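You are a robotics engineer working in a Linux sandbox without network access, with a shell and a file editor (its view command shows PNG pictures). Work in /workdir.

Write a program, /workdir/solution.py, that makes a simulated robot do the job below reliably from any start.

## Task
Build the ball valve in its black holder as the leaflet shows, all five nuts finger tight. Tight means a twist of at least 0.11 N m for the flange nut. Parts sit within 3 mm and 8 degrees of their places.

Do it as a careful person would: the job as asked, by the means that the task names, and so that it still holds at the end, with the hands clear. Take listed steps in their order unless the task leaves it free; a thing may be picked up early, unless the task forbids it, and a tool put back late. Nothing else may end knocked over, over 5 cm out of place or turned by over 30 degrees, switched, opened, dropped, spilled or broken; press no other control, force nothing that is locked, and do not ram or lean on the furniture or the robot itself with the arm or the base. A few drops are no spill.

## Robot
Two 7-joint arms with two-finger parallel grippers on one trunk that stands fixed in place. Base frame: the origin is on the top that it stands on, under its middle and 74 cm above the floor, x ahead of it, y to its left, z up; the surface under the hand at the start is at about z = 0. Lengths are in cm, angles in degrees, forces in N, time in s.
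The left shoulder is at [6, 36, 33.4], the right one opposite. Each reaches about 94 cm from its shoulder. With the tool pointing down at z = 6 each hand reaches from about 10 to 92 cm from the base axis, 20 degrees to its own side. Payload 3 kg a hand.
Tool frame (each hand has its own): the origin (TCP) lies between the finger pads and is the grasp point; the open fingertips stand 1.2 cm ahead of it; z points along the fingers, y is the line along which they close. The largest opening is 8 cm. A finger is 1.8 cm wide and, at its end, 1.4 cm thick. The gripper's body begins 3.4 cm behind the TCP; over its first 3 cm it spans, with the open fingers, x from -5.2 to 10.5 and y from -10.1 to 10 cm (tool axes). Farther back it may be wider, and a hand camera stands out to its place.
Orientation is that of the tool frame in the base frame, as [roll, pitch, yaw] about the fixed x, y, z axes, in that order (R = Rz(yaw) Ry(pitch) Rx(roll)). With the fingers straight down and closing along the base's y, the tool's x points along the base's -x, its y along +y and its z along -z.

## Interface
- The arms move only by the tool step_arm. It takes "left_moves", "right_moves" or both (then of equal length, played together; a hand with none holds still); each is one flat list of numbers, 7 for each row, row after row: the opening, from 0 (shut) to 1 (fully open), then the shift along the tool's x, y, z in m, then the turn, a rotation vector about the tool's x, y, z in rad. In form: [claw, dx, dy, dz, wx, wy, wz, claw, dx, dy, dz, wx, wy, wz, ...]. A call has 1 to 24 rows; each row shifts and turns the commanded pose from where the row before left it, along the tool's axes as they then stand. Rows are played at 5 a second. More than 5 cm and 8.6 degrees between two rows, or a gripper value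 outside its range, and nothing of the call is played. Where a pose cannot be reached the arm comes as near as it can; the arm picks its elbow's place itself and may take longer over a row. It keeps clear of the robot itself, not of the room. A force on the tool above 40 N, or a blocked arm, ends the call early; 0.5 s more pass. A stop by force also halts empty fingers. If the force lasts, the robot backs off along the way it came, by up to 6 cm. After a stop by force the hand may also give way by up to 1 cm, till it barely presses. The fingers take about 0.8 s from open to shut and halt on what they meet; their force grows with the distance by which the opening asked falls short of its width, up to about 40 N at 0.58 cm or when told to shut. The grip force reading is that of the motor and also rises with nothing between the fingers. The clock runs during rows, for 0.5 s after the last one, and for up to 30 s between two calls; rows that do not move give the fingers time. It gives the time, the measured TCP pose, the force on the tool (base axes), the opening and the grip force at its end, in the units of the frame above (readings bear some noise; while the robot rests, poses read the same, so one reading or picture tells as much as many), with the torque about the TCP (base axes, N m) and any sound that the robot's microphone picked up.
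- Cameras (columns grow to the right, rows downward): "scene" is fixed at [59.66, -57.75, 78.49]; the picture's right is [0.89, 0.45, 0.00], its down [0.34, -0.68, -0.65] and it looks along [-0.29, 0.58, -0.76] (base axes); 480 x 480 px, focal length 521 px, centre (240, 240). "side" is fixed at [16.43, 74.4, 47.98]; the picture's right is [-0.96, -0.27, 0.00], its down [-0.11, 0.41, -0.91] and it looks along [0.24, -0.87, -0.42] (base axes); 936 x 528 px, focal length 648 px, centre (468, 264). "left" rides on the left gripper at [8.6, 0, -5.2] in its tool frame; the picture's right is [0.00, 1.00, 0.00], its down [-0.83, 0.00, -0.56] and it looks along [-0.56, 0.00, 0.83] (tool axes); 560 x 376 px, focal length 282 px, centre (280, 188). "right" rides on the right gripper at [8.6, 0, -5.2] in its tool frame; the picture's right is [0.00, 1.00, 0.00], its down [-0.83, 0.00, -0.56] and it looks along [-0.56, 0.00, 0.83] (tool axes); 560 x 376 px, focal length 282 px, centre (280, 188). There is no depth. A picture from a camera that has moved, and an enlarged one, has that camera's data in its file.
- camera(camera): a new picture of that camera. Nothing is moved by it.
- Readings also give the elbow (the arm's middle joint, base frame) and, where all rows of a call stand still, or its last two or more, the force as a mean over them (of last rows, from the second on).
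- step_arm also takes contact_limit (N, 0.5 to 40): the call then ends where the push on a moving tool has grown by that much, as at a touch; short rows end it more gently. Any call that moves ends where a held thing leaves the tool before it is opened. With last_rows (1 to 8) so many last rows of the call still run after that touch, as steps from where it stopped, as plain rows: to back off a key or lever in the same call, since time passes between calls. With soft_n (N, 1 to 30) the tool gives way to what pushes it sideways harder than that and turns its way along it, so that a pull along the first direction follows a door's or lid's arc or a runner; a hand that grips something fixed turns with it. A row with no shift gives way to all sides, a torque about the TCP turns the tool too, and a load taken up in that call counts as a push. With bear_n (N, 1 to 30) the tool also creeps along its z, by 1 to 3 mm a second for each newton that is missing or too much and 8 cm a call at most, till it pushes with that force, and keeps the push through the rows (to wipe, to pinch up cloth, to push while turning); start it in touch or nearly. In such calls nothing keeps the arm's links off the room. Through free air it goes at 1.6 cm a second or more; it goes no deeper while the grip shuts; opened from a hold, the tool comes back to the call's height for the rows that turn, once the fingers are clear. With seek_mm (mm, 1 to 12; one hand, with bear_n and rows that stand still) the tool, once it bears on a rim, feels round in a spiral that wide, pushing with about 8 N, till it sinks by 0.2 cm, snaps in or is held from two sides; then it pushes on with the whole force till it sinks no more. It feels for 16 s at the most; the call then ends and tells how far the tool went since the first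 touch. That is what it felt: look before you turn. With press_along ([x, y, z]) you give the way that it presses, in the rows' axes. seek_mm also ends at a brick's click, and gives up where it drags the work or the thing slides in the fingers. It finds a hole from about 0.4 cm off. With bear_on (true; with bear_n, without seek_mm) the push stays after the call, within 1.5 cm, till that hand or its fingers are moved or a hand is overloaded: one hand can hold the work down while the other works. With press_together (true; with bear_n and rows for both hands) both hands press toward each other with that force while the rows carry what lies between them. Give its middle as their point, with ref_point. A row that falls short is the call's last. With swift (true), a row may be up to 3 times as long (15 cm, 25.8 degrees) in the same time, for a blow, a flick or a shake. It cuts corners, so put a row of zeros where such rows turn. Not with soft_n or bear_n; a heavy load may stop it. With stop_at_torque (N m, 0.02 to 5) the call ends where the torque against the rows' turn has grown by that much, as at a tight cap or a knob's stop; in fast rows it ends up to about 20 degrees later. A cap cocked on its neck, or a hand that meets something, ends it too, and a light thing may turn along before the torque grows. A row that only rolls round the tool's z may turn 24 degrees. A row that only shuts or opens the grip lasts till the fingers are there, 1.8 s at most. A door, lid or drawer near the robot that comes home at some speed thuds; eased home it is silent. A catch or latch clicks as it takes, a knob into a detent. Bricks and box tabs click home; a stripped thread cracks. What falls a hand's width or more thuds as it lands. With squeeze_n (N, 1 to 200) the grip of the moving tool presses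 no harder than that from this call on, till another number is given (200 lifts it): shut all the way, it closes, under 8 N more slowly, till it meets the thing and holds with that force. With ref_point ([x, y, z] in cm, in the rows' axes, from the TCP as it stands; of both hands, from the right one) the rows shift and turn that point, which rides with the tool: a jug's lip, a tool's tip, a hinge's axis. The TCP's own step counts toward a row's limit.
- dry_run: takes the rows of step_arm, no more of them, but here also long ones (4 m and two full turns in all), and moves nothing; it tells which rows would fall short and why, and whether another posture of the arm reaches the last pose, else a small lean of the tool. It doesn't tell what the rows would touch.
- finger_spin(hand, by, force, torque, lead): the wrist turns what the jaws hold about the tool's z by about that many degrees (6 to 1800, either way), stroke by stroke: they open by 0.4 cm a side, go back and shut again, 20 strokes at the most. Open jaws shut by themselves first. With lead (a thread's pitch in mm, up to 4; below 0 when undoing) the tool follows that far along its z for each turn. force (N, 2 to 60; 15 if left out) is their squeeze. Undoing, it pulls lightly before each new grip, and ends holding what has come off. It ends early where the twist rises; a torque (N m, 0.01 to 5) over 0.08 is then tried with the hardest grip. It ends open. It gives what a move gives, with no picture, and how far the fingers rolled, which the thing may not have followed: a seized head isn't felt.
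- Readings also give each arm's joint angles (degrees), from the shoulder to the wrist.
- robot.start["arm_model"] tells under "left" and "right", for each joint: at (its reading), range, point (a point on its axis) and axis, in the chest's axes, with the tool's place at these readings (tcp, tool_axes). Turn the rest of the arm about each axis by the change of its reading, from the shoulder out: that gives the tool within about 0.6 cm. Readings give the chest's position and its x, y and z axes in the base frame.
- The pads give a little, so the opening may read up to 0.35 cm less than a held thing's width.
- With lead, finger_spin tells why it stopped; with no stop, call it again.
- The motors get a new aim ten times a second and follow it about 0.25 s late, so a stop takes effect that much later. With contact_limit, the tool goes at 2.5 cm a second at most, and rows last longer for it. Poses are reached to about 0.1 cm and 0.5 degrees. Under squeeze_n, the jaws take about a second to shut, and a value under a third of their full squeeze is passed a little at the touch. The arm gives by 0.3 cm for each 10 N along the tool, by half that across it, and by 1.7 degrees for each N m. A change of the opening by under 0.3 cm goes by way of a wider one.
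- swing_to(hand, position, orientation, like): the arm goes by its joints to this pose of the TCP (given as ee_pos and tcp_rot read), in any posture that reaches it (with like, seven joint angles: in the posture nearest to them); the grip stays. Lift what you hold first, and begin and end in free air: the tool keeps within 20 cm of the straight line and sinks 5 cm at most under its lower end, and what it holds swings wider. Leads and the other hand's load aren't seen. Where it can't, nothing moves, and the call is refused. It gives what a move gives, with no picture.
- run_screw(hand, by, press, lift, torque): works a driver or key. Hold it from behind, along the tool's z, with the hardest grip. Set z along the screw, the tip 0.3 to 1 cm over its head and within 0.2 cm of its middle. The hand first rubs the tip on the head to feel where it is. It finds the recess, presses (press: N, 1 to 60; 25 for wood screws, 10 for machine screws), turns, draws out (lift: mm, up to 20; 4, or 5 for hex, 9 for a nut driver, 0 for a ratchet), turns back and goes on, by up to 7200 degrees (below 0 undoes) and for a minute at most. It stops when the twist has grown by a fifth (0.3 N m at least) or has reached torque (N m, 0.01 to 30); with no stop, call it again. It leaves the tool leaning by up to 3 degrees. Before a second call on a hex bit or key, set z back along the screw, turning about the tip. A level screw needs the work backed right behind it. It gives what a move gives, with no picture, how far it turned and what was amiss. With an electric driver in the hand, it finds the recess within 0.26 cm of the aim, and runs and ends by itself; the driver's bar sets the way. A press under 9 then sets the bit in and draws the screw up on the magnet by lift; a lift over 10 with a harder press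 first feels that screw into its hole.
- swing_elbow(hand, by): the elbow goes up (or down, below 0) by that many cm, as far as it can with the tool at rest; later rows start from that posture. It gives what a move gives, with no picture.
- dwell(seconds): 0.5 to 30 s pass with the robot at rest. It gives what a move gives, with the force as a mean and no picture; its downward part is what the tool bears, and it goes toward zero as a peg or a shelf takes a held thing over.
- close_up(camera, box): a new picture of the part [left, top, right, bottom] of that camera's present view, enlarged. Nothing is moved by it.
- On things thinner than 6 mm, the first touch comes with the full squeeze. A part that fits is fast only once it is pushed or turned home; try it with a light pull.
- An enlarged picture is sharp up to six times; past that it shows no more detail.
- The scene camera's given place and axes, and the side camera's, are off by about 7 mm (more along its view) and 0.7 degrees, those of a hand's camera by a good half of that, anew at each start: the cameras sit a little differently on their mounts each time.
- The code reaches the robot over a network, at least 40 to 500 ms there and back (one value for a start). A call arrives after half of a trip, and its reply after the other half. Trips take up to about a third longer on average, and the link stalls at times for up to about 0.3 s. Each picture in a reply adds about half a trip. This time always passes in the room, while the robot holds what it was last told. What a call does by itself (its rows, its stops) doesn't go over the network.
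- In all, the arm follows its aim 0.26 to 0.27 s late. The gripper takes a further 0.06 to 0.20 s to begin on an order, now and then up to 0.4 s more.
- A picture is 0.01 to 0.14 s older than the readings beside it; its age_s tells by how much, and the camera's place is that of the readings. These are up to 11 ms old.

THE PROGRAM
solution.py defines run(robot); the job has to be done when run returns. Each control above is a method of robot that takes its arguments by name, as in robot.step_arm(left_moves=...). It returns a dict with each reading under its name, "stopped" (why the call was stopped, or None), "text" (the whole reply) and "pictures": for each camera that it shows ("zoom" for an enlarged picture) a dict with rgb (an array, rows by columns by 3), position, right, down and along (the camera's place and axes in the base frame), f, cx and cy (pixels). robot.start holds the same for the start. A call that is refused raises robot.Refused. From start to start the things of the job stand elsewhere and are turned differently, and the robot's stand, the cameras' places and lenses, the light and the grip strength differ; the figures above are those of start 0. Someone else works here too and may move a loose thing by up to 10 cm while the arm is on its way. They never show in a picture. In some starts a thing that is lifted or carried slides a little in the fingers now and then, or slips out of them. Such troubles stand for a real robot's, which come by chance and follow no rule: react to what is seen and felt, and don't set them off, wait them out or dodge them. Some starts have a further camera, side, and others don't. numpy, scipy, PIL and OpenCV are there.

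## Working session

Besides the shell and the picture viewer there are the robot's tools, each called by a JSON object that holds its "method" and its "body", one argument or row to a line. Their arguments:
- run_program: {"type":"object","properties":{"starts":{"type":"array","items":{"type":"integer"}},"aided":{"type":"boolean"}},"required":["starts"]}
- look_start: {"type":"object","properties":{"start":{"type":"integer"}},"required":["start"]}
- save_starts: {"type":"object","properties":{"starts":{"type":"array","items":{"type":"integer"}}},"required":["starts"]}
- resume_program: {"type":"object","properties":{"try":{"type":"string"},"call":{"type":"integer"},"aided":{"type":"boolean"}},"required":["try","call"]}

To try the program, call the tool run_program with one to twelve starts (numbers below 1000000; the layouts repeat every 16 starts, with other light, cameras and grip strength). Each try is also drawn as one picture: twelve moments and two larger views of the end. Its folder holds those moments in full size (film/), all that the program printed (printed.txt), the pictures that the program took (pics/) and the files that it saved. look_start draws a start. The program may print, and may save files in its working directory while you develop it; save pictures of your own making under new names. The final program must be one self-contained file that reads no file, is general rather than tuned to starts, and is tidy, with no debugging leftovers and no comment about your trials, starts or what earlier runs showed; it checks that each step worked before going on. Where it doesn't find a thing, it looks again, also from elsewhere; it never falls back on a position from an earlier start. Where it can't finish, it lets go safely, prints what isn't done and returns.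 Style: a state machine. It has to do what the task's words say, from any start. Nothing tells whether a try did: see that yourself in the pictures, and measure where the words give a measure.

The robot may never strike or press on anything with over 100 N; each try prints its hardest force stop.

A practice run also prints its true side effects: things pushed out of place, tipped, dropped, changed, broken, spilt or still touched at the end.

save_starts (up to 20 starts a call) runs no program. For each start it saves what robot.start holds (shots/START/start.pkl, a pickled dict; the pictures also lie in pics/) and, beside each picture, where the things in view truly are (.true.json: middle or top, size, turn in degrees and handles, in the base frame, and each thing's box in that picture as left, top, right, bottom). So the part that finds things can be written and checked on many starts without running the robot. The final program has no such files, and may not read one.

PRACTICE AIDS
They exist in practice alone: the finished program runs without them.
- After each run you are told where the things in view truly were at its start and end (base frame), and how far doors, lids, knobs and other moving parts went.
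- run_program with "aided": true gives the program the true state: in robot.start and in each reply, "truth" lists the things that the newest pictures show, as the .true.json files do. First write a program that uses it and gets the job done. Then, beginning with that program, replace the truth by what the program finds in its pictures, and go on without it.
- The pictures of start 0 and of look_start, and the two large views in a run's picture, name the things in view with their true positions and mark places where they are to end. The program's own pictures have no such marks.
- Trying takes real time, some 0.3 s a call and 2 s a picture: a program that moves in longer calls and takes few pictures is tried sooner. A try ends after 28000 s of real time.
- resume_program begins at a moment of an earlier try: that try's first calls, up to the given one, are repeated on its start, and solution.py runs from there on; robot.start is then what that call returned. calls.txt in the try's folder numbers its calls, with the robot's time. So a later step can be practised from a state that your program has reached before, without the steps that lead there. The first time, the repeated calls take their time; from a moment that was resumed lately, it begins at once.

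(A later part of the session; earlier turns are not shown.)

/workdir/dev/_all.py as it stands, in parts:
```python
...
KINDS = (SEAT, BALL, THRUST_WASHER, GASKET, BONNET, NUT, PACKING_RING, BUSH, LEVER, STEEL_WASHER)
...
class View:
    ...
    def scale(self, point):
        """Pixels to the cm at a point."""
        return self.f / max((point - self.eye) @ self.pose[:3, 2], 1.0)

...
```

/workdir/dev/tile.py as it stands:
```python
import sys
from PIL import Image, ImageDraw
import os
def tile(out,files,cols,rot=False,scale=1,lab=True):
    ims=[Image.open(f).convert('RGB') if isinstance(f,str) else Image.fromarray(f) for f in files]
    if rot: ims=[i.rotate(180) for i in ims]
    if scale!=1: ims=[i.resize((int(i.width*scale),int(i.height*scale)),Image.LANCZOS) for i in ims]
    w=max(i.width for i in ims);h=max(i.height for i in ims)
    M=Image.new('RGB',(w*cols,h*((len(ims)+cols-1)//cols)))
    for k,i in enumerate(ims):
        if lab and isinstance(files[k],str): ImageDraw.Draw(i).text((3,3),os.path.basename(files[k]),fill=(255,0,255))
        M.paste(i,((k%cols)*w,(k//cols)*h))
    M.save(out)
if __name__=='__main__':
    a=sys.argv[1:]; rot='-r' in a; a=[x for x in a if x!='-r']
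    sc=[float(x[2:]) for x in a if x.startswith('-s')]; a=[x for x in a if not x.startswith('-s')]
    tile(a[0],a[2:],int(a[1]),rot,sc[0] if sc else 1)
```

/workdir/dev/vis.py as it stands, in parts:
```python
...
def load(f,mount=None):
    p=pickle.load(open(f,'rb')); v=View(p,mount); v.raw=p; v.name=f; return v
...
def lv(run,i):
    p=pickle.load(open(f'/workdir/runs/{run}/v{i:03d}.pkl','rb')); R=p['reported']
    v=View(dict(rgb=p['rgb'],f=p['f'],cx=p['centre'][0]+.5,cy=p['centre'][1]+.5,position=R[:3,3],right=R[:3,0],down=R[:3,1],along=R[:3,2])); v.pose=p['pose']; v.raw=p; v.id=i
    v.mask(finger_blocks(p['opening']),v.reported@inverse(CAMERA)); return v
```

{"method": "run_program", "body": {
  "starts": [1,2,3,4,5,6,7,10,11,12,14,15],
  "aided": true
}}

```text
start 1: the program ran to its end; ended at 138 s after 87 calls; force stops 0; side effects: none; picture: runs/014_start1/film.png
truly, at the start (base frame, cm): valve seat middle [29.5, 27.5, 2.7], turned -90.0 degrees; valve seat middle [29.5, 34.0, 2.7], turned -90.0 degrees; valve ball middle [31.7, 46.7, 6.6], turned -8.0 degrees; thrust washer middle [37.0, 27.5, 1.8], turned -90.0 degrees; bonnet gasket middle [40.5, 37.6, 1.8], turned -92.0 degrees; valve bonnet middle [24.0, -24.9, 2.3], turned -178.0 degrees; packing ring middle [39.9, -1.1, 1.0], turned -6.0 degrees; gland bush middle [42.7, -5.4, 1.4], turned -178.0 degrees; valve lever middle [43.7, -17.3, 2.1], turned -96.0 degrees; steel washer middle [44.8, 29.4, 0.9], turned -88.0 degrees; flange nut middle [20.7, 17.2, 0.6], turned -172.0 degrees; flange nut middle [50.4, -25.4, 0.6], turned 171.0 degrees; flange nut middle [34.5, -15.8, 1.4], turned 73.0 degrees; flange nut middle [17.0, -29.0, 0.6], turned -19.0 degrees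; flange nut middle [49.0, -3.1, 0.8], turned 176.0 degrees; leaflet middle [59.6, 20.9, 13.3], turned -89.0 degrees
truly, at the end (base frame, cm): valve seat middle [29.5, 27.5, 2.7], turned -90.0 degrees; valve seat middle [29.5, 34.0, 2.7], turned -90.0 degrees; valve ball middle [31.7, 46.7, 6.6], turned -8.0 degrees; thrust washer middle [37.0, 27.5, 1.8], turned -90.0 degrees; bonnet gasket middle [40.5, 37.6, 1.8], turned -92.0 degrees; valve bonnet middle [24.0, -24.9, 2.3], turned -178.0 degrees; packing ring middle [39.9, -1.1, 1.0], turned -6.0 degrees; gland bush middle [42.7, -5.4, 1.4], turned -178.0 degrees; valve lever middle [43.7, -17.3, 2.1], turned -96.0 degrees; steel washer middle [44.8, 29.4, 0.9], turned -88.0 degrees; flange nut middle [20.7, 17.2, 0.6], turned -172.0 degrees; flange nut middle [50.4, -25.4, 0.6], turned 171.0 degrees; flange nut middle [34.5, -15.8, 1.4], turned 73.0 degrees; flange nut middle [17.0, -29.0, 0.6], turned -19.0 degrees; flange nut middle [49.0, -3.1, 0.8], turned 176.0 degrees; ball valve housing middle [36.0, 11.0, 5.0], turned -90.0 degrees

start 2: the program ran to its end; ended at 149 s after 93 calls; force stops 0; side effects: none; picture: runs/014_start2/film.png
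truly, at the start (base frame, cm): valve seat middle [15.6, -2.1, 2.7], turned -45.0 degrees; valve seat middle [11.0, 2.5, 2.7], turned -45.0 degrees; valve ball middle [25.6, 15.5, 5.8], turned 13.0 degrees; thrust washer middle [20.9, 3.2, 1.8], turned -45.0 degrees; bonnet gasket middle [10.7, 13.6, 1.5], turned -23.0 degrees; valve bonnet middle [34.9, -34.8, 2.0], turned -159.0 degrees; packing ring middle [25.3, -15.8, 0.4], turned 1.0 degrees; gland bush middle [51.7, -11.8, 1.1], turned -19.0 degrees; valve lever middle [47.7, -25.8, 1.3], turned -56.0 degrees; steel washer middle [21.0, 10.5, 0.9], turned -36.0 degrees; flange nut middle [44.0, -8.8, 0.6], turned 153.0 degrees; flange nut middle [50.6, -37.2, 1.4], turned -67.0 degrees; flange nut middle [44.0, -37.0, 1.4], turned 129.0 degrees; flange nut middle [43.3, -55.3, 0.6], turned 61.0 degrees; flange nut middle [28.5, -43.0, 0.6], turned 162.0 degrees; leaflet middle [53.7, 8.0, 13.3], turned -47.0 degrees
truly, at the end (base frame, cm): valve seat middle [15.6, -2.1, 2.7], turned -45.0 degrees; valve seat middle [11.0, 2.5, 2.7], turned -45.0 degrees; valve ball middle [25.6, 15.5, 5.8], turned 13.0 degrees; thrust washer middle [20.9, 3.2, 1.8], turned -45.0 degrees; bonnet gasket middle [10.7, 13.6, 1.5], turned -23.0 degrees; valve bonnet middle [34.9, -34.8, 2.0], turned -159.0 degrees; packing ring middle [25.3, -15.8, 0.4], turned 1.0 degrees; gland bush middle [51.7, -11.8, 1.1], turned -19.0 degrees; valve lever middle [47.7, -25.8, 1.3], turned -56.0 degrees; steel washer middle [21.0, 10.5, 0.9], turned -36.0 degrees; flange nut middle [44.0, -8.8, 0.6], turned 153.0 degrees; flange nut middle [50.6, -37.2, 1.4], turned -67.0 degrees; flange nut middle [44.0, -37.0, 1.4], turned 129.0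 degrees; flange nut middle [43.3, -55.3, 0.6], turned 61.0 degrees; flange nut middle [28.5, -43.0, 0.6], turned 162.0 degrees; ball valve housing middle [31.8, -9.2, 5.0], turned -45.0 degrees

start 3: the program ran to its end; ended at 131 s after 87 calls; force stops 0; side effects: none; picture: runs/014_start3/film.png
truly, at the start (base frame, cm): valve seat middle [24.5, 22.5, 2.7], turned -90.0 degrees; valve seat middle [24.5, 29.0, 2.7], turned -90.0 degrees; valve ball middle [17.5, 13.0, 5.8], turned -48.0 degrees; bonnet gasket middle [33.5, 33.8, 1.7], turned -90.0 degrees; valve bonnet middle [20.6, -34.1, 2.2], turned -71.0 degrees; packing ring middle [30.3, -21.5, 1.2], turned -95.0 degrees; gland bush middle [35.2, -8.9, 1.4], turned 21.0 degrees; valve lever middle [36.0, -18.9, 1.7], turned -79.0 degrees; steel washer middle [38.8, 24.2, 0.9], turned -92.0 degrees; flange nut middle [8.0, 8.5, 0.6], turned -54.0 degrees; flange nut middle [45.7, -36.6, 0.6], turned -68.0 degrees; flange nut middle [17.7, -24.9, 0.8], turned -96.0 degrees; flange nut middle [50.3, -20.3, 0.6], turned -21.0 degrees; flange nut middle [29.0, -40.6, 0.6], turned -18.0 degrees; leaflet middle [58.1, 4.7, 13.3], turned -89.0 degrees
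truly, at the end (base frame, cm): valve seat middle [24.5, 22.5, 2.7], turned -90.0 degrees; valve seat middle [24.5, 29.0, 2.7], turned -90.0 degrees; valve ball middle [17.5, 13.0, 5.8], turned -48.0 degrees; thrust washer middle [32.0, 22.5, 1.8], turned -90.0 degrees; bonnet gasket middle [33.5, 33.8, 1.7], turned -90.0 degrees; valve bonnet middle [20.6, -34.1, 2.2], turned -71.0 degrees; packing ring middle [30.3, -21.5, 1.2], turned -95.0 degrees; gland bush middle [35.2, -8.9, 1.4], turned 21.0 degrees; valve lever middle [36.0, -18.9, 1.7], turned -79.0 degrees; steel washer middle [38.8, 24.2, 0.9], turned -92.0 degrees; flange nut middle [8.0, 8.5, 0.6], turned -54.0 degrees; flange nut middle [45.7, -36.6, 0.6], turned -68.0 degrees; flange nut middle [17.7, -24.9, 0.8], turned -96.0 degrees; flange nut middle [50.3, -20.3, 0.6], turned -21.0 degrees; flange nut middle [29.0, -40.6, 0.6], turned -18.0 degrees

start 4: the program ran to its end; ended at 115 s after 83 calls; force stops 0; side effects: none; picture: runs/014_start4/film.png
truly, at the start (base frame, cm): valve seat middle [29.5, 22.5, 2.7], turned -90.0 degrees; valve seat middle [29.5, 29.0, 2.7], turned -90.0 degrees; valve ball middle [41.1, 41.5, 6.6], turned 108.0 degrees; thrust washer middle [37.0, 22.5, 1.8], turned -90.0 degrees; bonnet gasket middle [40.1, 33.0, 1.8], turned -95.0 degrees; valve bonnet middle [42.9, -30.8, 2.4], turned 116.0 degrees; packing ring middle [48.9, 4.8, 0.4], turned 179.0 degrees; gland bush middle [22.0, -36.7, 0.6], turned 74.0 degrees; valve lever middle [40.3, -17.0, 1.3], turned -87.0 degrees; steel washer middle [43.5, 22.5, 1.7], turned -90.0 degrees; flange nut middle [23.4, 2.6, 0.6], turned 48.0 degrees; flange nut middle [21.6, -5.5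, 0.6], turned 35.0 degrees; flange nut middle [28.8, -20.5, 1.4], turned 44.0 degrees; flange nut middle [46.0, -9.3, 1.4], turned -167.0 degrees; flange nut middle [11.7, -17.9, 0.6], turned -72.0 degrees; leaflet middle [63.5, 12.3, 13.3], turned -87.0 degrees
truly, at the end (base frame, cm): valve seat middle [29.5, 22.5, 2.7], turned -90.0 degrees; valve seat middle [29.5, 29.0, 2.7], turned -90.0 degrees; valve ball middle [41.1, 41.5, 6.6], turned 108.0 degrees; thrust washer middle [37.0, 22.5, 1.8], turned -90.0 degrees; bonnet gasket middle [40.1, 33.0, 1.8], turned -95.0 degrees; valve bonnet middle [42.9, -30.8, 2.4], turned 116.0 degrees; packing ring middle [48.9, 4.8, 0.4], turned 179.0 degrees; gland bush middle [22.0, -36.7, 0.6], turned 74.0 degrees; valve lever middle [40.3, -17.0, 1.3], turned -87.0 degrees; steel washer middle [43.5, 22.5, 1.7], turned -90.0 degrees; flange nut middle [23.4, 2.6, 0.6], turned 48.0 degrees; flange nut middle [21.6, -5.5, 0.6], turned 35.0 degrees; flange nut middle [28.8, -20.5, 1.4], turned 44.0 degrees; flange nut middle [46.0, -9.3, 1.4], turned -167.0 degrees; flange nut middle [11.7, -17.9, 0.6], turned -72.0 degrees; leaflet middle [63.5, 12.3, 13.3], turned -87.0 degrees

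start 5: the program ran to its end; ended at 122 s after 81 calls; force stops 0; side effects: none; picture: runs/014_start5/film.png
truly, at the start (base frame, cm): valve seat middle [29.5, 27.5, 2.7], turned -90.0 degrees; valve seat middle [29.5, 34.0, 2.7], turned -90.0 degrees; valve ball middle [29.4, 45.9, 6.6], turned -176.0 degrees; thrust washer middle [37.0, 27.5, 1.8], turned -90.0 degrees; bonnet gasket middle [40.5, 37.3, 1.8], turned -65.0 degrees; valve bonnet middle [22.0, 19.5, 2.0], turned 75.0 degrees; packing ring middle [44.6, 3.0, 0.4], turned 111.0 degrees; gland bush middle [21.6, -19.6, 0.6], turned -174.0 degrees; valve lever middle [33.4, -18.5, 1.3], turned -63.0 degrees; steel washer middle [43.2, 29.2, 0.9], turned -97.0 degrees; flange nut middle [36.2, -0.2, 0.8], turned -3.0 degrees; flange nut middle [52.7, -13.1, 0.6], turned -124.0 degrees; flange nut middle [27.7, -7.1, 1.4], turned 33.0 degrees; flange nut middle [26.5, 8.1, 0.6], turned -134.0 degrees; flange nut middle [49.3, -14.4, 0.8], turned 168.0 degrees; leaflet middle [59.4, 12.4, 13.3], turned -91.0 degrees
truly, at the end (base frame, cm): valve seat middle [29.5, 27.5, 2.7], turned -90.0 degrees; valve seat middle [29.5, 34.0, 2.7], turned -90.0 degrees; valve ball middle [29.4, 45.9, 6.6], turned -176.0 degrees; thrust washer middle [37.0, 27.5, 1.8], turned -90.0 degrees; bonnet gasket middle [40.5, 37.3, 1.8], turned -65.0 degrees; valve bonnet middle [22.0, 19.5, 2.0], turned 75.0 degrees; packing ring middle [44.6, 3.0, 0.4], turned 111.0 degrees; gland bush middle [21.6, -19.6, 0.6], turned -174.0 degrees; valve lever middle [33.4, -18.5, 1.3], turned -63.0 degrees; steel washer middle [43.2, 29.2, 0.9], turned -97.0 degrees; flange nut middle [36.2, -0.2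, 0.8], turned -3.0 degrees; flange nut middle [52.7, -13.1, 0.6], turned -124.0 degrees; flange nut middle [27.7, -7.1, 1.4], turned 33.0 degrees; flange nut middle [26.5, 8.1, 0.6], turned -134.0 degrees; flange nut middle [49.3, -14.4, 0.8], turned 168.0 degrees; ball valve housing middle [36.0, 11.0, 5.0], turned -90.0 degrees

start 6: the program ran to its end; ended at 131 s after 83 calls; force stops 0; side effects: none; picture: runs/014_start6/film.png
truly, at the start (base frame, cm): valve seat middle [24.5, 22.5, 2.7], turned -90.0 degrees; valve seat middle [24.5, 29.0, 2.7], turned -90.0 degrees; valve ball middle [35.9, 42.3, 6.6], turned -125.0 degrees; thrust washer middle [32.0, 22.5, 1.8], turned -90.0 degrees; bonnet gasket middle [34.9, 30.7, 1.5], turned -89.0 degrees; valve bonnet middle [12.9, 5.5, 1.6], turned -169.0 degrees; packing ring middle [37.8, -31.9, 1.2], turned 52.0 degrees; gland bush middle [37.6, -3.6, 0.6], turned -41.0 degrees; valve lever middle [36.7, -21.4, 1.7], turned -82.0 degrees; steel washer middle [36.7, 22.2, 0.9], turned -95.0 degrees; flange nut middle [33.2, 17.3, 0.8], turned -10.0 degrees; flange nut middle [12.5, -5.9, 0.6], turned -158.0 degrees; flange nut middle [27.9, -33.2, 1.0], turned -112.0 degrees; flange nut middle [18.8, -6.4, 1.0], turned 62.0 degrees; flange nut middle [23.3, -15.2, 1.4], turned 132.0 degrees; leaflet middle [58.6, 0.0, 13.3], turned -92.0 degrees
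truly, at the end (base frame, cm): valve seat middle [24.5, 22.5, 2.7], turned -90.0 degrees; valve seat middle [24.5, 29.0, 2.7], turned -90.0 degrees; valve ball middle [35.9, 42.3, 6.6], turned -125.0 degrees; thrust washer middle [32.0, 22.5, 1.8], turned -90.0 degrees; bonnet gasket middle [34.9, 30.7, 1.5], turned -89.0 degrees; valve bonnet middle [12.9, 5.5, 1.6], turned -169.0 degrees; packing ring middle [37.8, -31.9, 1.2], turned 52.0 degrees; gland bush middle [37.6, -3.6, 0.6], turned -41.0 degrees; valve lever middle [36.7, -21.4, 1.7], turned -82.0 degrees; steel washer middle [36.7, 22.2, 0.9], turned -95.0 degrees; flange nut middle [33.2, 17.3, 0.8], turned -10.0 degrees; flange nut middle [12.5, -5.9, 0.6], turned -158.0 degrees; flange nut middle [27.9, -33.2, 1.0], turned -112.0 degrees; flange nut middle [18.8, -6.4, 1.0], turned 62.0 degrees; flange nut middle [23.3, -15.2, 1.4], turned 132.0 degrees

start 7: the program ran to its end; ended at 157 s after 84 calls; force stops 0; side effects: none; picture: runs/014_start7/film.png
truly, at the start (base frame, cm): valve seat middle [24.5, 22.5, 2.7], turned -90.0 degrees; valve seat middle [24.5, 29.0, 2.7], turned -90.0 degrees; valve ball middle [10.6, 22.7, 5.8], turned 83.0 degrees; thrust washer middle [32.0, 22.5, 1.8], turned -90.0 degrees; bonnet gasket middle [37.6, 35.7, 1.5], turned -88.0 degrees; valve bonnet middle [10.7, 9.8, 1.6], turned 27.0 degrees; packing ring middle [46.0, -26.5, 0.4], turned 80.0 degrees; gland bush middle [41.3, -36.1, 0.6], turned 121.0 degrees; valve lever middle [40.0, -18.4, 1.9], turned -89.0 degrees; steel washer middle [31.9, 26.7, 0.9], turned -95.0 degrees; flange nut middle [21.2, -19.8, 1.4], turned -167.0 degrees; flange nut middle [42.3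, 1.6, 0.6], turned 3.0 degrees; flange nut middle [21.7, 7.5, 0.6], turned -117.0 degrees; flange nut middle [50.1, -25.2, 0.6], turned 134.0 degrees; flange nut middle [21.7, 1.5, 0.6], turned 100.0 degrees; leaflet middle [57.6, 3.2, 13.3], turned -95.0 degrees
truly, at the end (base frame, cm): valve seat middle [24.5, 22.5, 2.7], turned -90.0 degrees; valve seat middle [24.5, 29.0, 2.7], turned -90.0 degrees; valve ball middle [10.6, 22.7, 5.8], turned 83.0 degrees; thrust washer middle [32.0, 22.5, 1.8], turned -90.0 degrees; bonnet gasket middle [37.6, 35.7, 1.5], turned -88.0 degrees; valve bonnet middle [10.7, 9.8, 1.6], turned 27.0 degrees; packing ring middle [46.0, -26.5, 0.4], turned 80.0 degrees; gland bush middle [41.3, -36.1, 0.6], turned 121.0 degrees; valve lever middle [40.0, -18.4, 1.9], turned -89.0 degrees; steel washer middle [31.9, 26.7, 0.9], turned -95.0 degrees; flange nut middle [21.2, -19.8, 1.4], turned -167.0 degrees; flange nut middle [42.3, 1.6, 0.6], turned 3.0 degrees; flange nut middle [21.7, 7.5, 0.6], turned -117.0 degrees; flange nut middle [50.1, -25.2, 0.6], turned 134.0 degrees; flange nut middle [21.7, 1.5, 0.6], turned 100.0 degrees

start 10: the program ran to its end; ended at 169 s after 94 calls; force stops 0; side effects: none; picture: runs/014_start10/film.png
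truly, at the start (base frame, cm): valve seat middle [24.5, 12.5, 2.7], turned -90.0 degrees; valve seat middle [24.5, 19.0, 2.7], turned -90.0 degrees; valve ball middle [5.0, 20.6, 5.8], turned 126.0 degrees; thrust washer middle [32.0, 12.5, 1.8], turned -90.0 degrees; bonnet gasket middle [34.7, 26.3, 1.5], turned -112.0 degrees; valve bonnet middle [12.4, -2.5, 1.6], turned 159.0 degrees; packing ring middle [14.9, -12.1, 0.4], turned 9.0 degrees; gland bush middle [44.0, -37.7, 0.6], turned -93.0 degrees; valve lever middle [30.2, -32.9, 1.3], turned -99.0 degrees; steel washer middle [38.9, 16.0, 0.9], turned -85.0 degrees; flange nut middle [42.8, 2.4, 0.6], turned -39.0 degrees; flange nut middle [14.9, -17.1, 0.6], turned 113.0 degrees; flange nut middle [28.9, -47.1, 0.6], turned 35.0 degrees; flange nut middle [49.7, -33.1, 0.6], turned -63.0 degrees; flange nut middle [19.1, -10.9, 0.6], turned -132.0 degrees; leaflet middle [59.6, -9.0, 13.3], turned -90.0 degrees
truly, at the end (base frame, cm): valve seat middle [24.5, 12.5, 2.7], turned -90.0 degrees; valve seat middle [24.5, 19.0, 2.7], turned -90.0 degrees; valve ball middle [5.0, 20.6, 5.8], turned 126.0 degrees; thrust washer middle [32.0, 12.5, 1.8], turned -90.0 degrees; bonnet gasket middle [34.7, 26.3, 1.5], turned -112.0 degrees; valve bonnet middle [12.4, -2.5, 1.6], turned 159.0 degrees; packing ring middle [14.9, -12.1, 0.4], turned 9.0 degrees; gland bush middle [44.0, -37.7, 0.6], turned -93.0 degrees; valve lever middle [30.2, -32.9, 1.3], turned -99.0 degrees; steel washer middle [38.9, 16.0, 0.9], turned -85.0 degrees; flange nut middle [42.8, 2.4, 0.6], turned -39.0 degrees; flange nut middle [14.9, -17.1, 0.6], turned 113.0 degrees; flange nut middle [28.9, -47.1, 0.6], turned 35.0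 degrees; flange nut middle [49.7, -33.1, 0.6], turned -63.0 degrees; flange nut middle [19.1, -10.9, 0.6], turned -132.0 degrees

start 11: the program ran to its end; ended at 113 s after 80 calls; force stops 0; side effects: none; picture: runs/014_start11/film.png
truly, at the start (base frame, cm): valve seat middle [29.5, 22.5, 2.7], turned -90.0 degrees; valve seat middle [29.5, 29.0, 2.7], turned -90.0 degrees; valve ball middle [56.6, 31.8, 1.2], turned 83.0 degrees; thrust washer middle [37.0, 22.5, 1.8], turned -90.0 degrees; bonnet gasket middle [37.8, 35.7, 1.5], turned -94.0 degrees; valve bonnet middle [25.4, -11.7, 2.4], turned -35.0 degrees; packing ring middle [24.4, -3.1, 0.4], turned -80.0 degrees; gland bush middle [41.8, -8.3, 1.4], turned 149.0 degrees; valve lever middle [43.4, -23.0, 2.1], turned -94.0 degrees; steel washer middle [41.7, 26.7, 0.9], turned -95.0 degrees; flange nut middle [51.2, -28.5, 0.6], turned 58.0 degrees; flange nut middle [34.7, -19.5, 1.4], turned -98.0 degrees; flange nut middle [24.7, 12.0, 0.6], turned 175.0 degrees; flange nut middle [35.8, -28.2, 1.4], turned -22.0 degrees; flange nut middle [19.4, -26.6, 0.6], turned 115.0 degrees; leaflet middle [60.6, -3.2, 13.3], turned -93.0 degrees
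truly, at the end (base frame, cm): valve seat middle [29.5, 22.5, 2.7], turned -90.0 degrees; valve seat middle [29.5, 29.0, 2.7], turned -90.0 degrees; valve ball middle [56.6, 31.8, 1.2], turned 83.0 degrees; thrust washer middle [37.0, 22.5, 1.8], turned -90.0 degrees; bonnet gasket middle [37.8, 35.7, 1.5], turned -94.0 degrees; valve bonnet middle [25.4, -11.7, 2.4], turned -35.0 degrees; packing ring middle [24.4, -3.1, 0.4], turned -80.0 degrees; gland bush middle [41.8, -8.3, 1.4], turned 149.0 degrees; valve lever middle [43.4, -23.0, 2.1], turned -94.0 degrees; steel washer middle [41.7, 26.7, 0.9], turned -95.0 degrees; flange nut middle [51.2, -28.5, 0.6], turned 58.0 degrees; flange nut middle [34.7, -19.5, 1.4], turned -98.0 degrees; flange nut middle [24.7, 12.0, 0.6], turned 175.0 degrees; flange nut middle [35.8, -28.2, 1.4], turned -22.0 degrees; flange nut middle [19.4, -26.6, 0.6], turned 115.0 degrees; leaflet middle [60.6, -3.2, 13.3], turned -93.0 degrees

start 12: the program ran to its end; ended at 118 s after 81 calls; force stops 0; side effects: none; picture: runs/014_start12/film.png
truly, at the start (base frame, cm): valve seat middle [29.5, 22.5, 2.7], turned -90.0 degrees; valve seat middle [29.5, 29.0, 2.7], turned -90.0 degrees; valve ball middle [39.7, 40.9, 6.6], turned -100.0 degrees; thrust washer middle [37.0, 22.5, 1.8], turned -90.0 degrees; bonnet gasket middle [40.6, 32.7, 1.8], turned -86.0 degrees; valve bonnet middle [23.5, -1.6, 1.6], turned 105.0 degrees; packing ring middle [46.5, -7.8, 1.2], turned 119.0 degrees; gland bush middle [30.2, -33.1, 1.1], turned -90.0 degrees; valve lever middle [37.3, -17.5, 1.7], turned -92.0 degrees; steel washer middle [41.2, 24.7, 0.9], turned -80.0 degrees; flange nut middle [26.1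, 13.7, 0.6], turned 40.0 degrees; flange nut middle [47.8, 6.0, 0.6], turned -74.0 degrees; flange nut middle [33.7, -26.3, 1.4], turned -83.0 degrees; flange nut middle [24.8, -25.3, 1.4], turned -47.0 degrees; flange nut middle [52.2, -19.9, 0.6], turned -175.0 degrees; leaflet middle [63.9, 4.2, 13.3], turned -91.0 degrees
truly, at the end (base frame, cm): valve seat middle [29.5, 22.5, 2.7], turned -90.0 degrees; valve seat middle [29.5, 29.0, 2.7], turned -90.0 degrees; valve ball middle [39.7, 40.9, 6.6], turned -100.0 degrees; thrust washer middle [37.0, 22.5, 1.8], turned -90.0 degrees; bonnet gasket middle [40.6, 32.7, 1.8], turned -86.0 degrees; valve bonnet middle [23.5, -1.6, 1.6], turned 105.0 degrees; packing ring middle [46.5, -7.8, 1.2], turned 119.0 degrees; gland bush middle [30.2, -33.1, 1.1], turned -90.0 degrees; valve lever middle [37.3, -17.5, 1.7], turned -92.0 degrees; steel washer middle [41.2, 24.7, 0.9], turned -80.0 degrees; flange nut middle [26.1, 13.7, 0.6], turned 40.0 degrees; flange nut middle [47.8, 6.0, 0.6], turned -74.0 degrees; flange nut middle [33.7, -26.3, 1.4], turned -83.0 degrees; flange nut middle [24.8, -25.3, 1.4], turned -47.0 degrees; flange nut middle [52.2, -19.9, 0.6], turned -175.0 degrees; ball valve housing middle [36.0, 6.0, 5.0], turned -90.0 degrees

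start 14: the program ran to its end; ended at 133 s after 91 calls; force stops 0; side effects: none; picture: runs/014_start14/film.png
truly, at the start (base frame, cm): valve seat middle [29.5, 27.5, 2.7], turned -90.0 degrees; valve seat middle [29.5, 34.0, 2.7], turned -90.0 degrees; valve ball middle [35.7, 45.8, 6.6], turned 92.0 degrees; thrust washer middle [37.0, 27.5, 1.8], turned -90.0 degrees; bonnet gasket middle [37.9, 37.3, 1.6], turned -91.0 degrees; valve bonnet middle [20.6, 7.5, 1.6], turned 121.0 degrees; packing ring middle [27.1, -14.9, 1.2], turned 71.0 degrees; gland bush middle [33.5, -32.9, 0.6], turned -69.0 degrees; valve lever middle [33.4, -12.9, 1.3], turned -73.0 degrees; steel washer middle [41.5, 30.0, 0.9], turned -84.0 degrees; flange nut middle [46.6, 9.7, 0.6], turned -125.0 degrees; flange nut middle [56.7, -10.0, 0.6], turned 111.0 degrees; flange nut middle [47.6, -35.7, 0.6], turned -136.0 degrees; flange nut middle [35.8, -2.4, 1.4], turned 153.0 degrees; flange nut middle [48.7, -2.0, 0.8], turned -89.0 degrees; leaflet middle [62.6, 15.3, 13.3], turned -90.0 degrees
truly, at the end (base frame, cm): valve seat middle [29.5, 27.5, 2.7], turned -90.0 degrees; valve seat middle [29.5, 34.0, 2.7], turned -90.0 degrees; valve ball middle [35.7, 45.8, 6.6], turned 92.0 degrees; thrust washer middle [37.0, 27.5, 1.8], turned -90.0 degrees; bonnet gasket middle [37.9, 37.3, 1.6], turned -91.0 degrees; valve bonnet middle [20.6, 7.5, 1.6], turned 121.0 degrees; packing ring middle [27.1, -14.9, 1.2], turned 71.0 degrees; gland bush middle [33.5, -32.9, 0.6], turned -69.0 degrees; valve lever middle [33.4, -12.9, 1.3], turned -73.0 degrees; steel washer middle [41.5, 30.0, 0.9], turned -84.0 degrees; flange nut middle [46.6, 9.7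, 0.6], turned -125.0 degrees; flange nut middle [56.7, -10.0, 0.6], turned 111.0 degrees; flange nut middle [47.6, -35.7, 0.6], turned -136.0 degrees; flange nut middle [35.8, -2.4, 1.4], turned 153.0 degrees; flange nut middle [48.7, -2.0, 0.8], turned -89.0 degrees; leaflet middle [62.6, 15.3, 13.3], turned -90.0 degrees

start 15: the program ran to its end; ended at 216 s after 103 calls; force stops 0; side effects: none; picture: runs/014_start15/film.png
truly, at the start (base frame, cm): valve seat middle [15.6, -2.1, 2.7], turned -45.0 degrees; valve seat middle [11.0, 2.5, 2.7], turned -45.0 degrees; valve ball middle [2.1, -14.9, 5.8], turned -33.0 degrees; thrust washer middle [20.9, 3.2, 1.8], turned -45.0 degrees; bonnet gasket middle [12.8, 16.6, 1.5], turned -48.0 degrees; valve bonnet middle [16.8, -13.9, 1.6], turned 68.0 degrees; packing ring middle [28.2, -22.7, 0.4], turned 170.0 degrees; gland bush middle [40.7, -15.9, 0.6], turned -154.0 degrees; valve lever middle [52.3, -23.6, 1.3], turned -42.0 degrees; steel washer middle [21.3, 9.2, 0.9], turned -34.0 degrees; flange nut middle [56.4, -47.6, 0.6], turned 121.0 degrees; flange nut middle [49.9, -34.9, 1.4], turned 51.0 degrees; flange nut middle [41.6, -47.2, 0.6], turned -110.0 degrees; flange nut middle [43.3, -22.6, 1.4], turned -26.0 degrees; flange nut middle [29.6, -36.6, 0.6], turned 79.0 degrees; leaflet middle [52.0, 4.3, 13.3], turned -45.0 degrees
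truly, at the end (base frame, cm): valve seat middle [15.6, -2.1, 2.7], turned -45.0 degrees; valve seat middle [11.0, 2.5, 2.7], turned -45.0 degrees; valve ball middle [2.1, -14.9, 5.8], turned -33.0 degrees; thrust washer middle [20.9, 3.2, 1.8], turned -45.0 degrees; bonnet gasket middle [12.8, 16.6, 1.5], turned -48.0 degrees; valve bonnet middle [16.8, -13.9, 1.6], turned 68.0 degrees; packing ring middle [28.2, -22.7, 0.4], turned 170.0 degrees; gland bush middle [40.7, -15.9, 0.6], turned -154.0 degrees; valve lever middle [52.3, -23.6, 1.3], turned -42.0 degrees; steel washer middle [21.3, 9.2, 0.9], turned -34.0 degrees; flange nut middle [56.4, -47.6, 0.6], turned 121.0 degrees; flange nut middle [49.9, -34.9, 1.4], turned 51.0 degrees; flange nut middle [41.6, -47.2, 0.6], turned -110.0 degrees; flange nut middle [43.3, -22.6, 1.4], turned -26.0 degrees; flange nut middle [29.6, -36.6, 0.6], turned 79.0 degrees; ball valve housing middle [31.8, -9.2, 5.0], turned -45.0 degrees
```

```bash
cd /workdir; for d in runs/014_start*; do echo == $d; cut -c1-170 $d/log.txt; done
```

```text
== runs/014_start1
[59 98s] holder [36.042, 11.026, 0.0] -90.05 leaflet [-9.68 14.09  0.  ] 1.7169075382841044 offset [-0.   -0.11  0.03] pics 14 cpu 2.359053993
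[87 138s] swept 12 cpu 2.916125554
== runs/014_start10
[10 14s] REFUSED swing_to left [ 17.4 -14.8  33. ] it found no way there; nothing moved
[13 20s] REFUSED swing_to left [ 17.4 -14.8  33. ] it found no way there; nothing moved
[63 112s] holder [31.03, -4.008, 0.0] -90.05 leaflet [ 5.51 18.78  0.  ] -0.36133604547084985 offset [-0.07 -0.09  0.03] pics 15 cpu 2.494073835
[94 168s] swept 14 cpu 3.145982344
== runs/014_start11
[49 72s] holder [35.977, 5.982, 0.0] -90.0 leaflet [ 8.72 15.23  0.  ] -3.3923330280536277 offset [-0.01 -0.08  0.03] pics 16 cpu 2.587530485
[80 112s] swept 14 cpu 3.251978156
== runs/014_start12
[48 71s] holder [36.022, 5.994, 0.0] -90.06 leaflet [ 2.31 18.77  0.  ] -0.6407719594116799 offset [ 0.09 -0.04  0.04] pics 16 cpu 2.665767993
[81 118s] swept 15 cpu 3.386442412
== runs/014_start14
[60 92s] holder [35.973, 10.98, 0.0] -89.96 leaflet [-3.83 17.05  0.  ] -0.5742808131307697 offset [ 0.04 -0.08  0.02] pics 14 cpu 2.495834852
[91 133s] swept 14 cpu 3.245060334
== runs/014_start15
[56 115s] holder [31.811, -9.156, 0.0] -45.01 leaflet [ 4.47 13.9   0.  ] -0.05521058109409438 offset [-0.08 -0.    0.04] pics 16 cpu 2.55387866
[63 128s] REFUSED swing_to left [-12.1   6.1  37. ] it found no way there; nothing moved
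[64 128s] REFUSED swing_to left [-13.1   7.2  37. ] it found no way there; nothing moved
[97 200s] REFUSED swing_to right [ -9.5 -11.3  37. ] it found no way there; nothing moved
[103 215s] swept 15 cpu 3.308904462
== runs/014_start2
[55 86s] holder [31.802, -9.202, 0.0] -45.0 leaflet [ 2.37 17.63  0.  ] -1.6095846056876368 offset [ 0.07 -0.04  0.04] pics 15 cpu 2.589980692
[61 96s] REFUSED swing_to left [-12.1   6.1  37. ] it found no way there; nothing moved
[93 149s] swept 14 cpu 3.273066899
== runs/014_start3
[8 9s] REFUSED swing_to right [17.5 16.2 33. ] it found no way there; nothing moved
[11 14s] REFUSED swing_to right [17.5 16.2 33. ] it found no way there; nothing moved
[52 79s] holder [30.998, 6.024, 0.0] -90.03 leaflet [ 1.23 17.49  0.  ] 0.04951704363251963 offset [ 0.08 -0.08  0.03] pics 16 cpu 2.504615993
[87 131s] swept 16 cpu 3.230666825
== runs/014_start4
[49 72s] holder [36.005, 5.989, 0.0] -89.99 leaflet [-5.37 18.13  0.  ] 3.774137486723191 offset [-0.01  0.11  0.04] pics 16 cpu 2.515193709
[83 115s] swept 15 cpu 3.322178488
== runs/014_start5
[48 72s] holder [36.024, 10.955, 0.0] -90.01 leaflet [-1.99 13.37  0.  ] -0.7204278032948679 offset [-0.09 -0.04  0.02] pics 16 cpu 2.671240318
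[81 122s] swept 14 cpu 3.446911794
== runs/014_start6
[30 49s] REFUSED swing_to right [17.5 16.7 33. ] it found no way there; nothing moved
[33 54s] REFUSED swing_to right [17.5 16.7 33. ] it found no way there; nothing moved
[52 84s] holder [31.007, 6.031, 0.0] -89.96 leaflet [ 5.41 18.02  0.  ] -1.767085112806683 offset [ 0.06 -0.1   0.02] pics 16 cpu 2.616877285
[83 131s] swept 14 cpu 3.380397408
== runs/014_start7
[29 53s] REFUSED swing_to right [17.4 16.1 33. ] it found no way there; nothing moved
[32 59s] REFUSED swing_to right [17.4 16.1 33. ] it found no way there; nothing moved
[51 96s] holder [31.035, 6.036, 0.0] -90.0 leaflet [ 2.85 16.96  0.  ] -5.628932957839837 offset [-0.12 -0.04  0.02] pics 16 cpu 2.589308203
[84 156s] swept 15 cpu 3.283732515
```

```bash
cd /workdir; cat >> dev/vis.py <<'E'
RUNS={s:f'014_start{s}' for s in (1,2,3,4,5,6,7,10,11,12,14,15)}; RUNS.update({0:'013_start0',13:'013_start13'})
NAME={'valve seat':'seat','valve ball':'ball','bonnet gasket':'gasket','valve bonnet':'bonnet','flange nut':'nut','valve lever':'lever'}
def bench(s):
    B=pickle.load(open(f'/workdir/runs/{RUNS[s]}/bench.pkl','rb')); V=[lv(RUNS[s],i) for i in B['ids']]
    for v,m in zip(V,B['masks']): v.masked=m
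    B['views']=V; B['parts']=[(NAME.get(t['name'],t['name']),np.array(t['centre']),t) for t in B['truth'] if NAME.get(t['name'],t['name']) in [k.name for k in KINDS]]
    return B
E
python3 - <<'E'
exec(open('dev/vis.py').read())
B=bench(6); print([(n,c) for n,c,t in B['parts']])
ims=[]
for v in B['views']:
    im=v.rgb.copy(); im[v.masked>0]//=2; ims.append(im); print(v.rgb.shape,round(v.f),v.eye,round(v.scale(v.raw['point']),1))
h,w=ims[0].shape[:2]
while len(ims)%4: ims.append(np.zeros_like(ims[0]))
im=np.vstack([np.hstack([cv2.resize(i,(480,322),interpolation=cv2.INTER_AREA) for i in ims[k:k+4]]) for k in range(0,len(ims),4)])
cv2.imwrite('v/a.png',im[...,::-1])
E
```

```text
[('seat', array([24.5, 22.5,  2.7])), ('seat', array([24.5, 29. ,  2.7])), ('ball', array([35.9, 42.3,  6.6])), ('thrust washer', array([32. , 22.5,  1.8])), ('gasket', array([34.9, 30.7,  1.5])), ('bonnet', array([12.9,  5.5,  1.6])), ('packing ring', array([ 37.8, -31.9,   1.2])), ('gland bush', array([37.6, -3.6,  0.6])), ('lever', array([ 36.7, -21.4,   1.7])), ('steel washer', array([36.7, 22.2,  0.9])), ('nut', array([33.2, 17.3,  0.8])), ('nut', array([12.5, -5.9,  0.6])), ('nut', array([ 27.9, -33.2,   1. ])), ('nut', array([18.8, -6.4,  1. ])), ('nut', array([ 23.3, -15.2,   1.4]))]
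(376, 560, 3) 587 [ 27.559 -27.681  45.395] 12.9
(376, 560, 3) 587 [ 12.619 -10.02   45.346] 12.9
(376, 560, 3) 587 [ 49.677 -37.787  45.395] 12.9
(376, 560, 3) 587 [ 45.464 -10.009  45.337] 12.9
(376, 560, 3) 587 [  7.115 -45.742  45.336] 12.9
(376, 560, 3) 587 [ 56.134 -25.61   45.354] 12.9
(376, 560, 3) 587 [ 32.093 -49.526  45.335] 12.9
(376, 560, 3) 604 [29.253 35.773 46.528] 13.0
(376, 560, 3) 603 [ 9.191 16.28  46.478] 13.0
(376, 560, 3) 603 [49.569 34.946 46.507] 13.0
(376, 560, 3) 603 [39.453  7.557 46.477] 13.0
(376, 560, 3) 604 [ 9.252 45.593 46.527] 13.0
(376, 560, 3) 601 [21.781 10.533 46.517] 12.9
(376, 560, 3) 604 [59.927 50.058 46.558] 13.0
```

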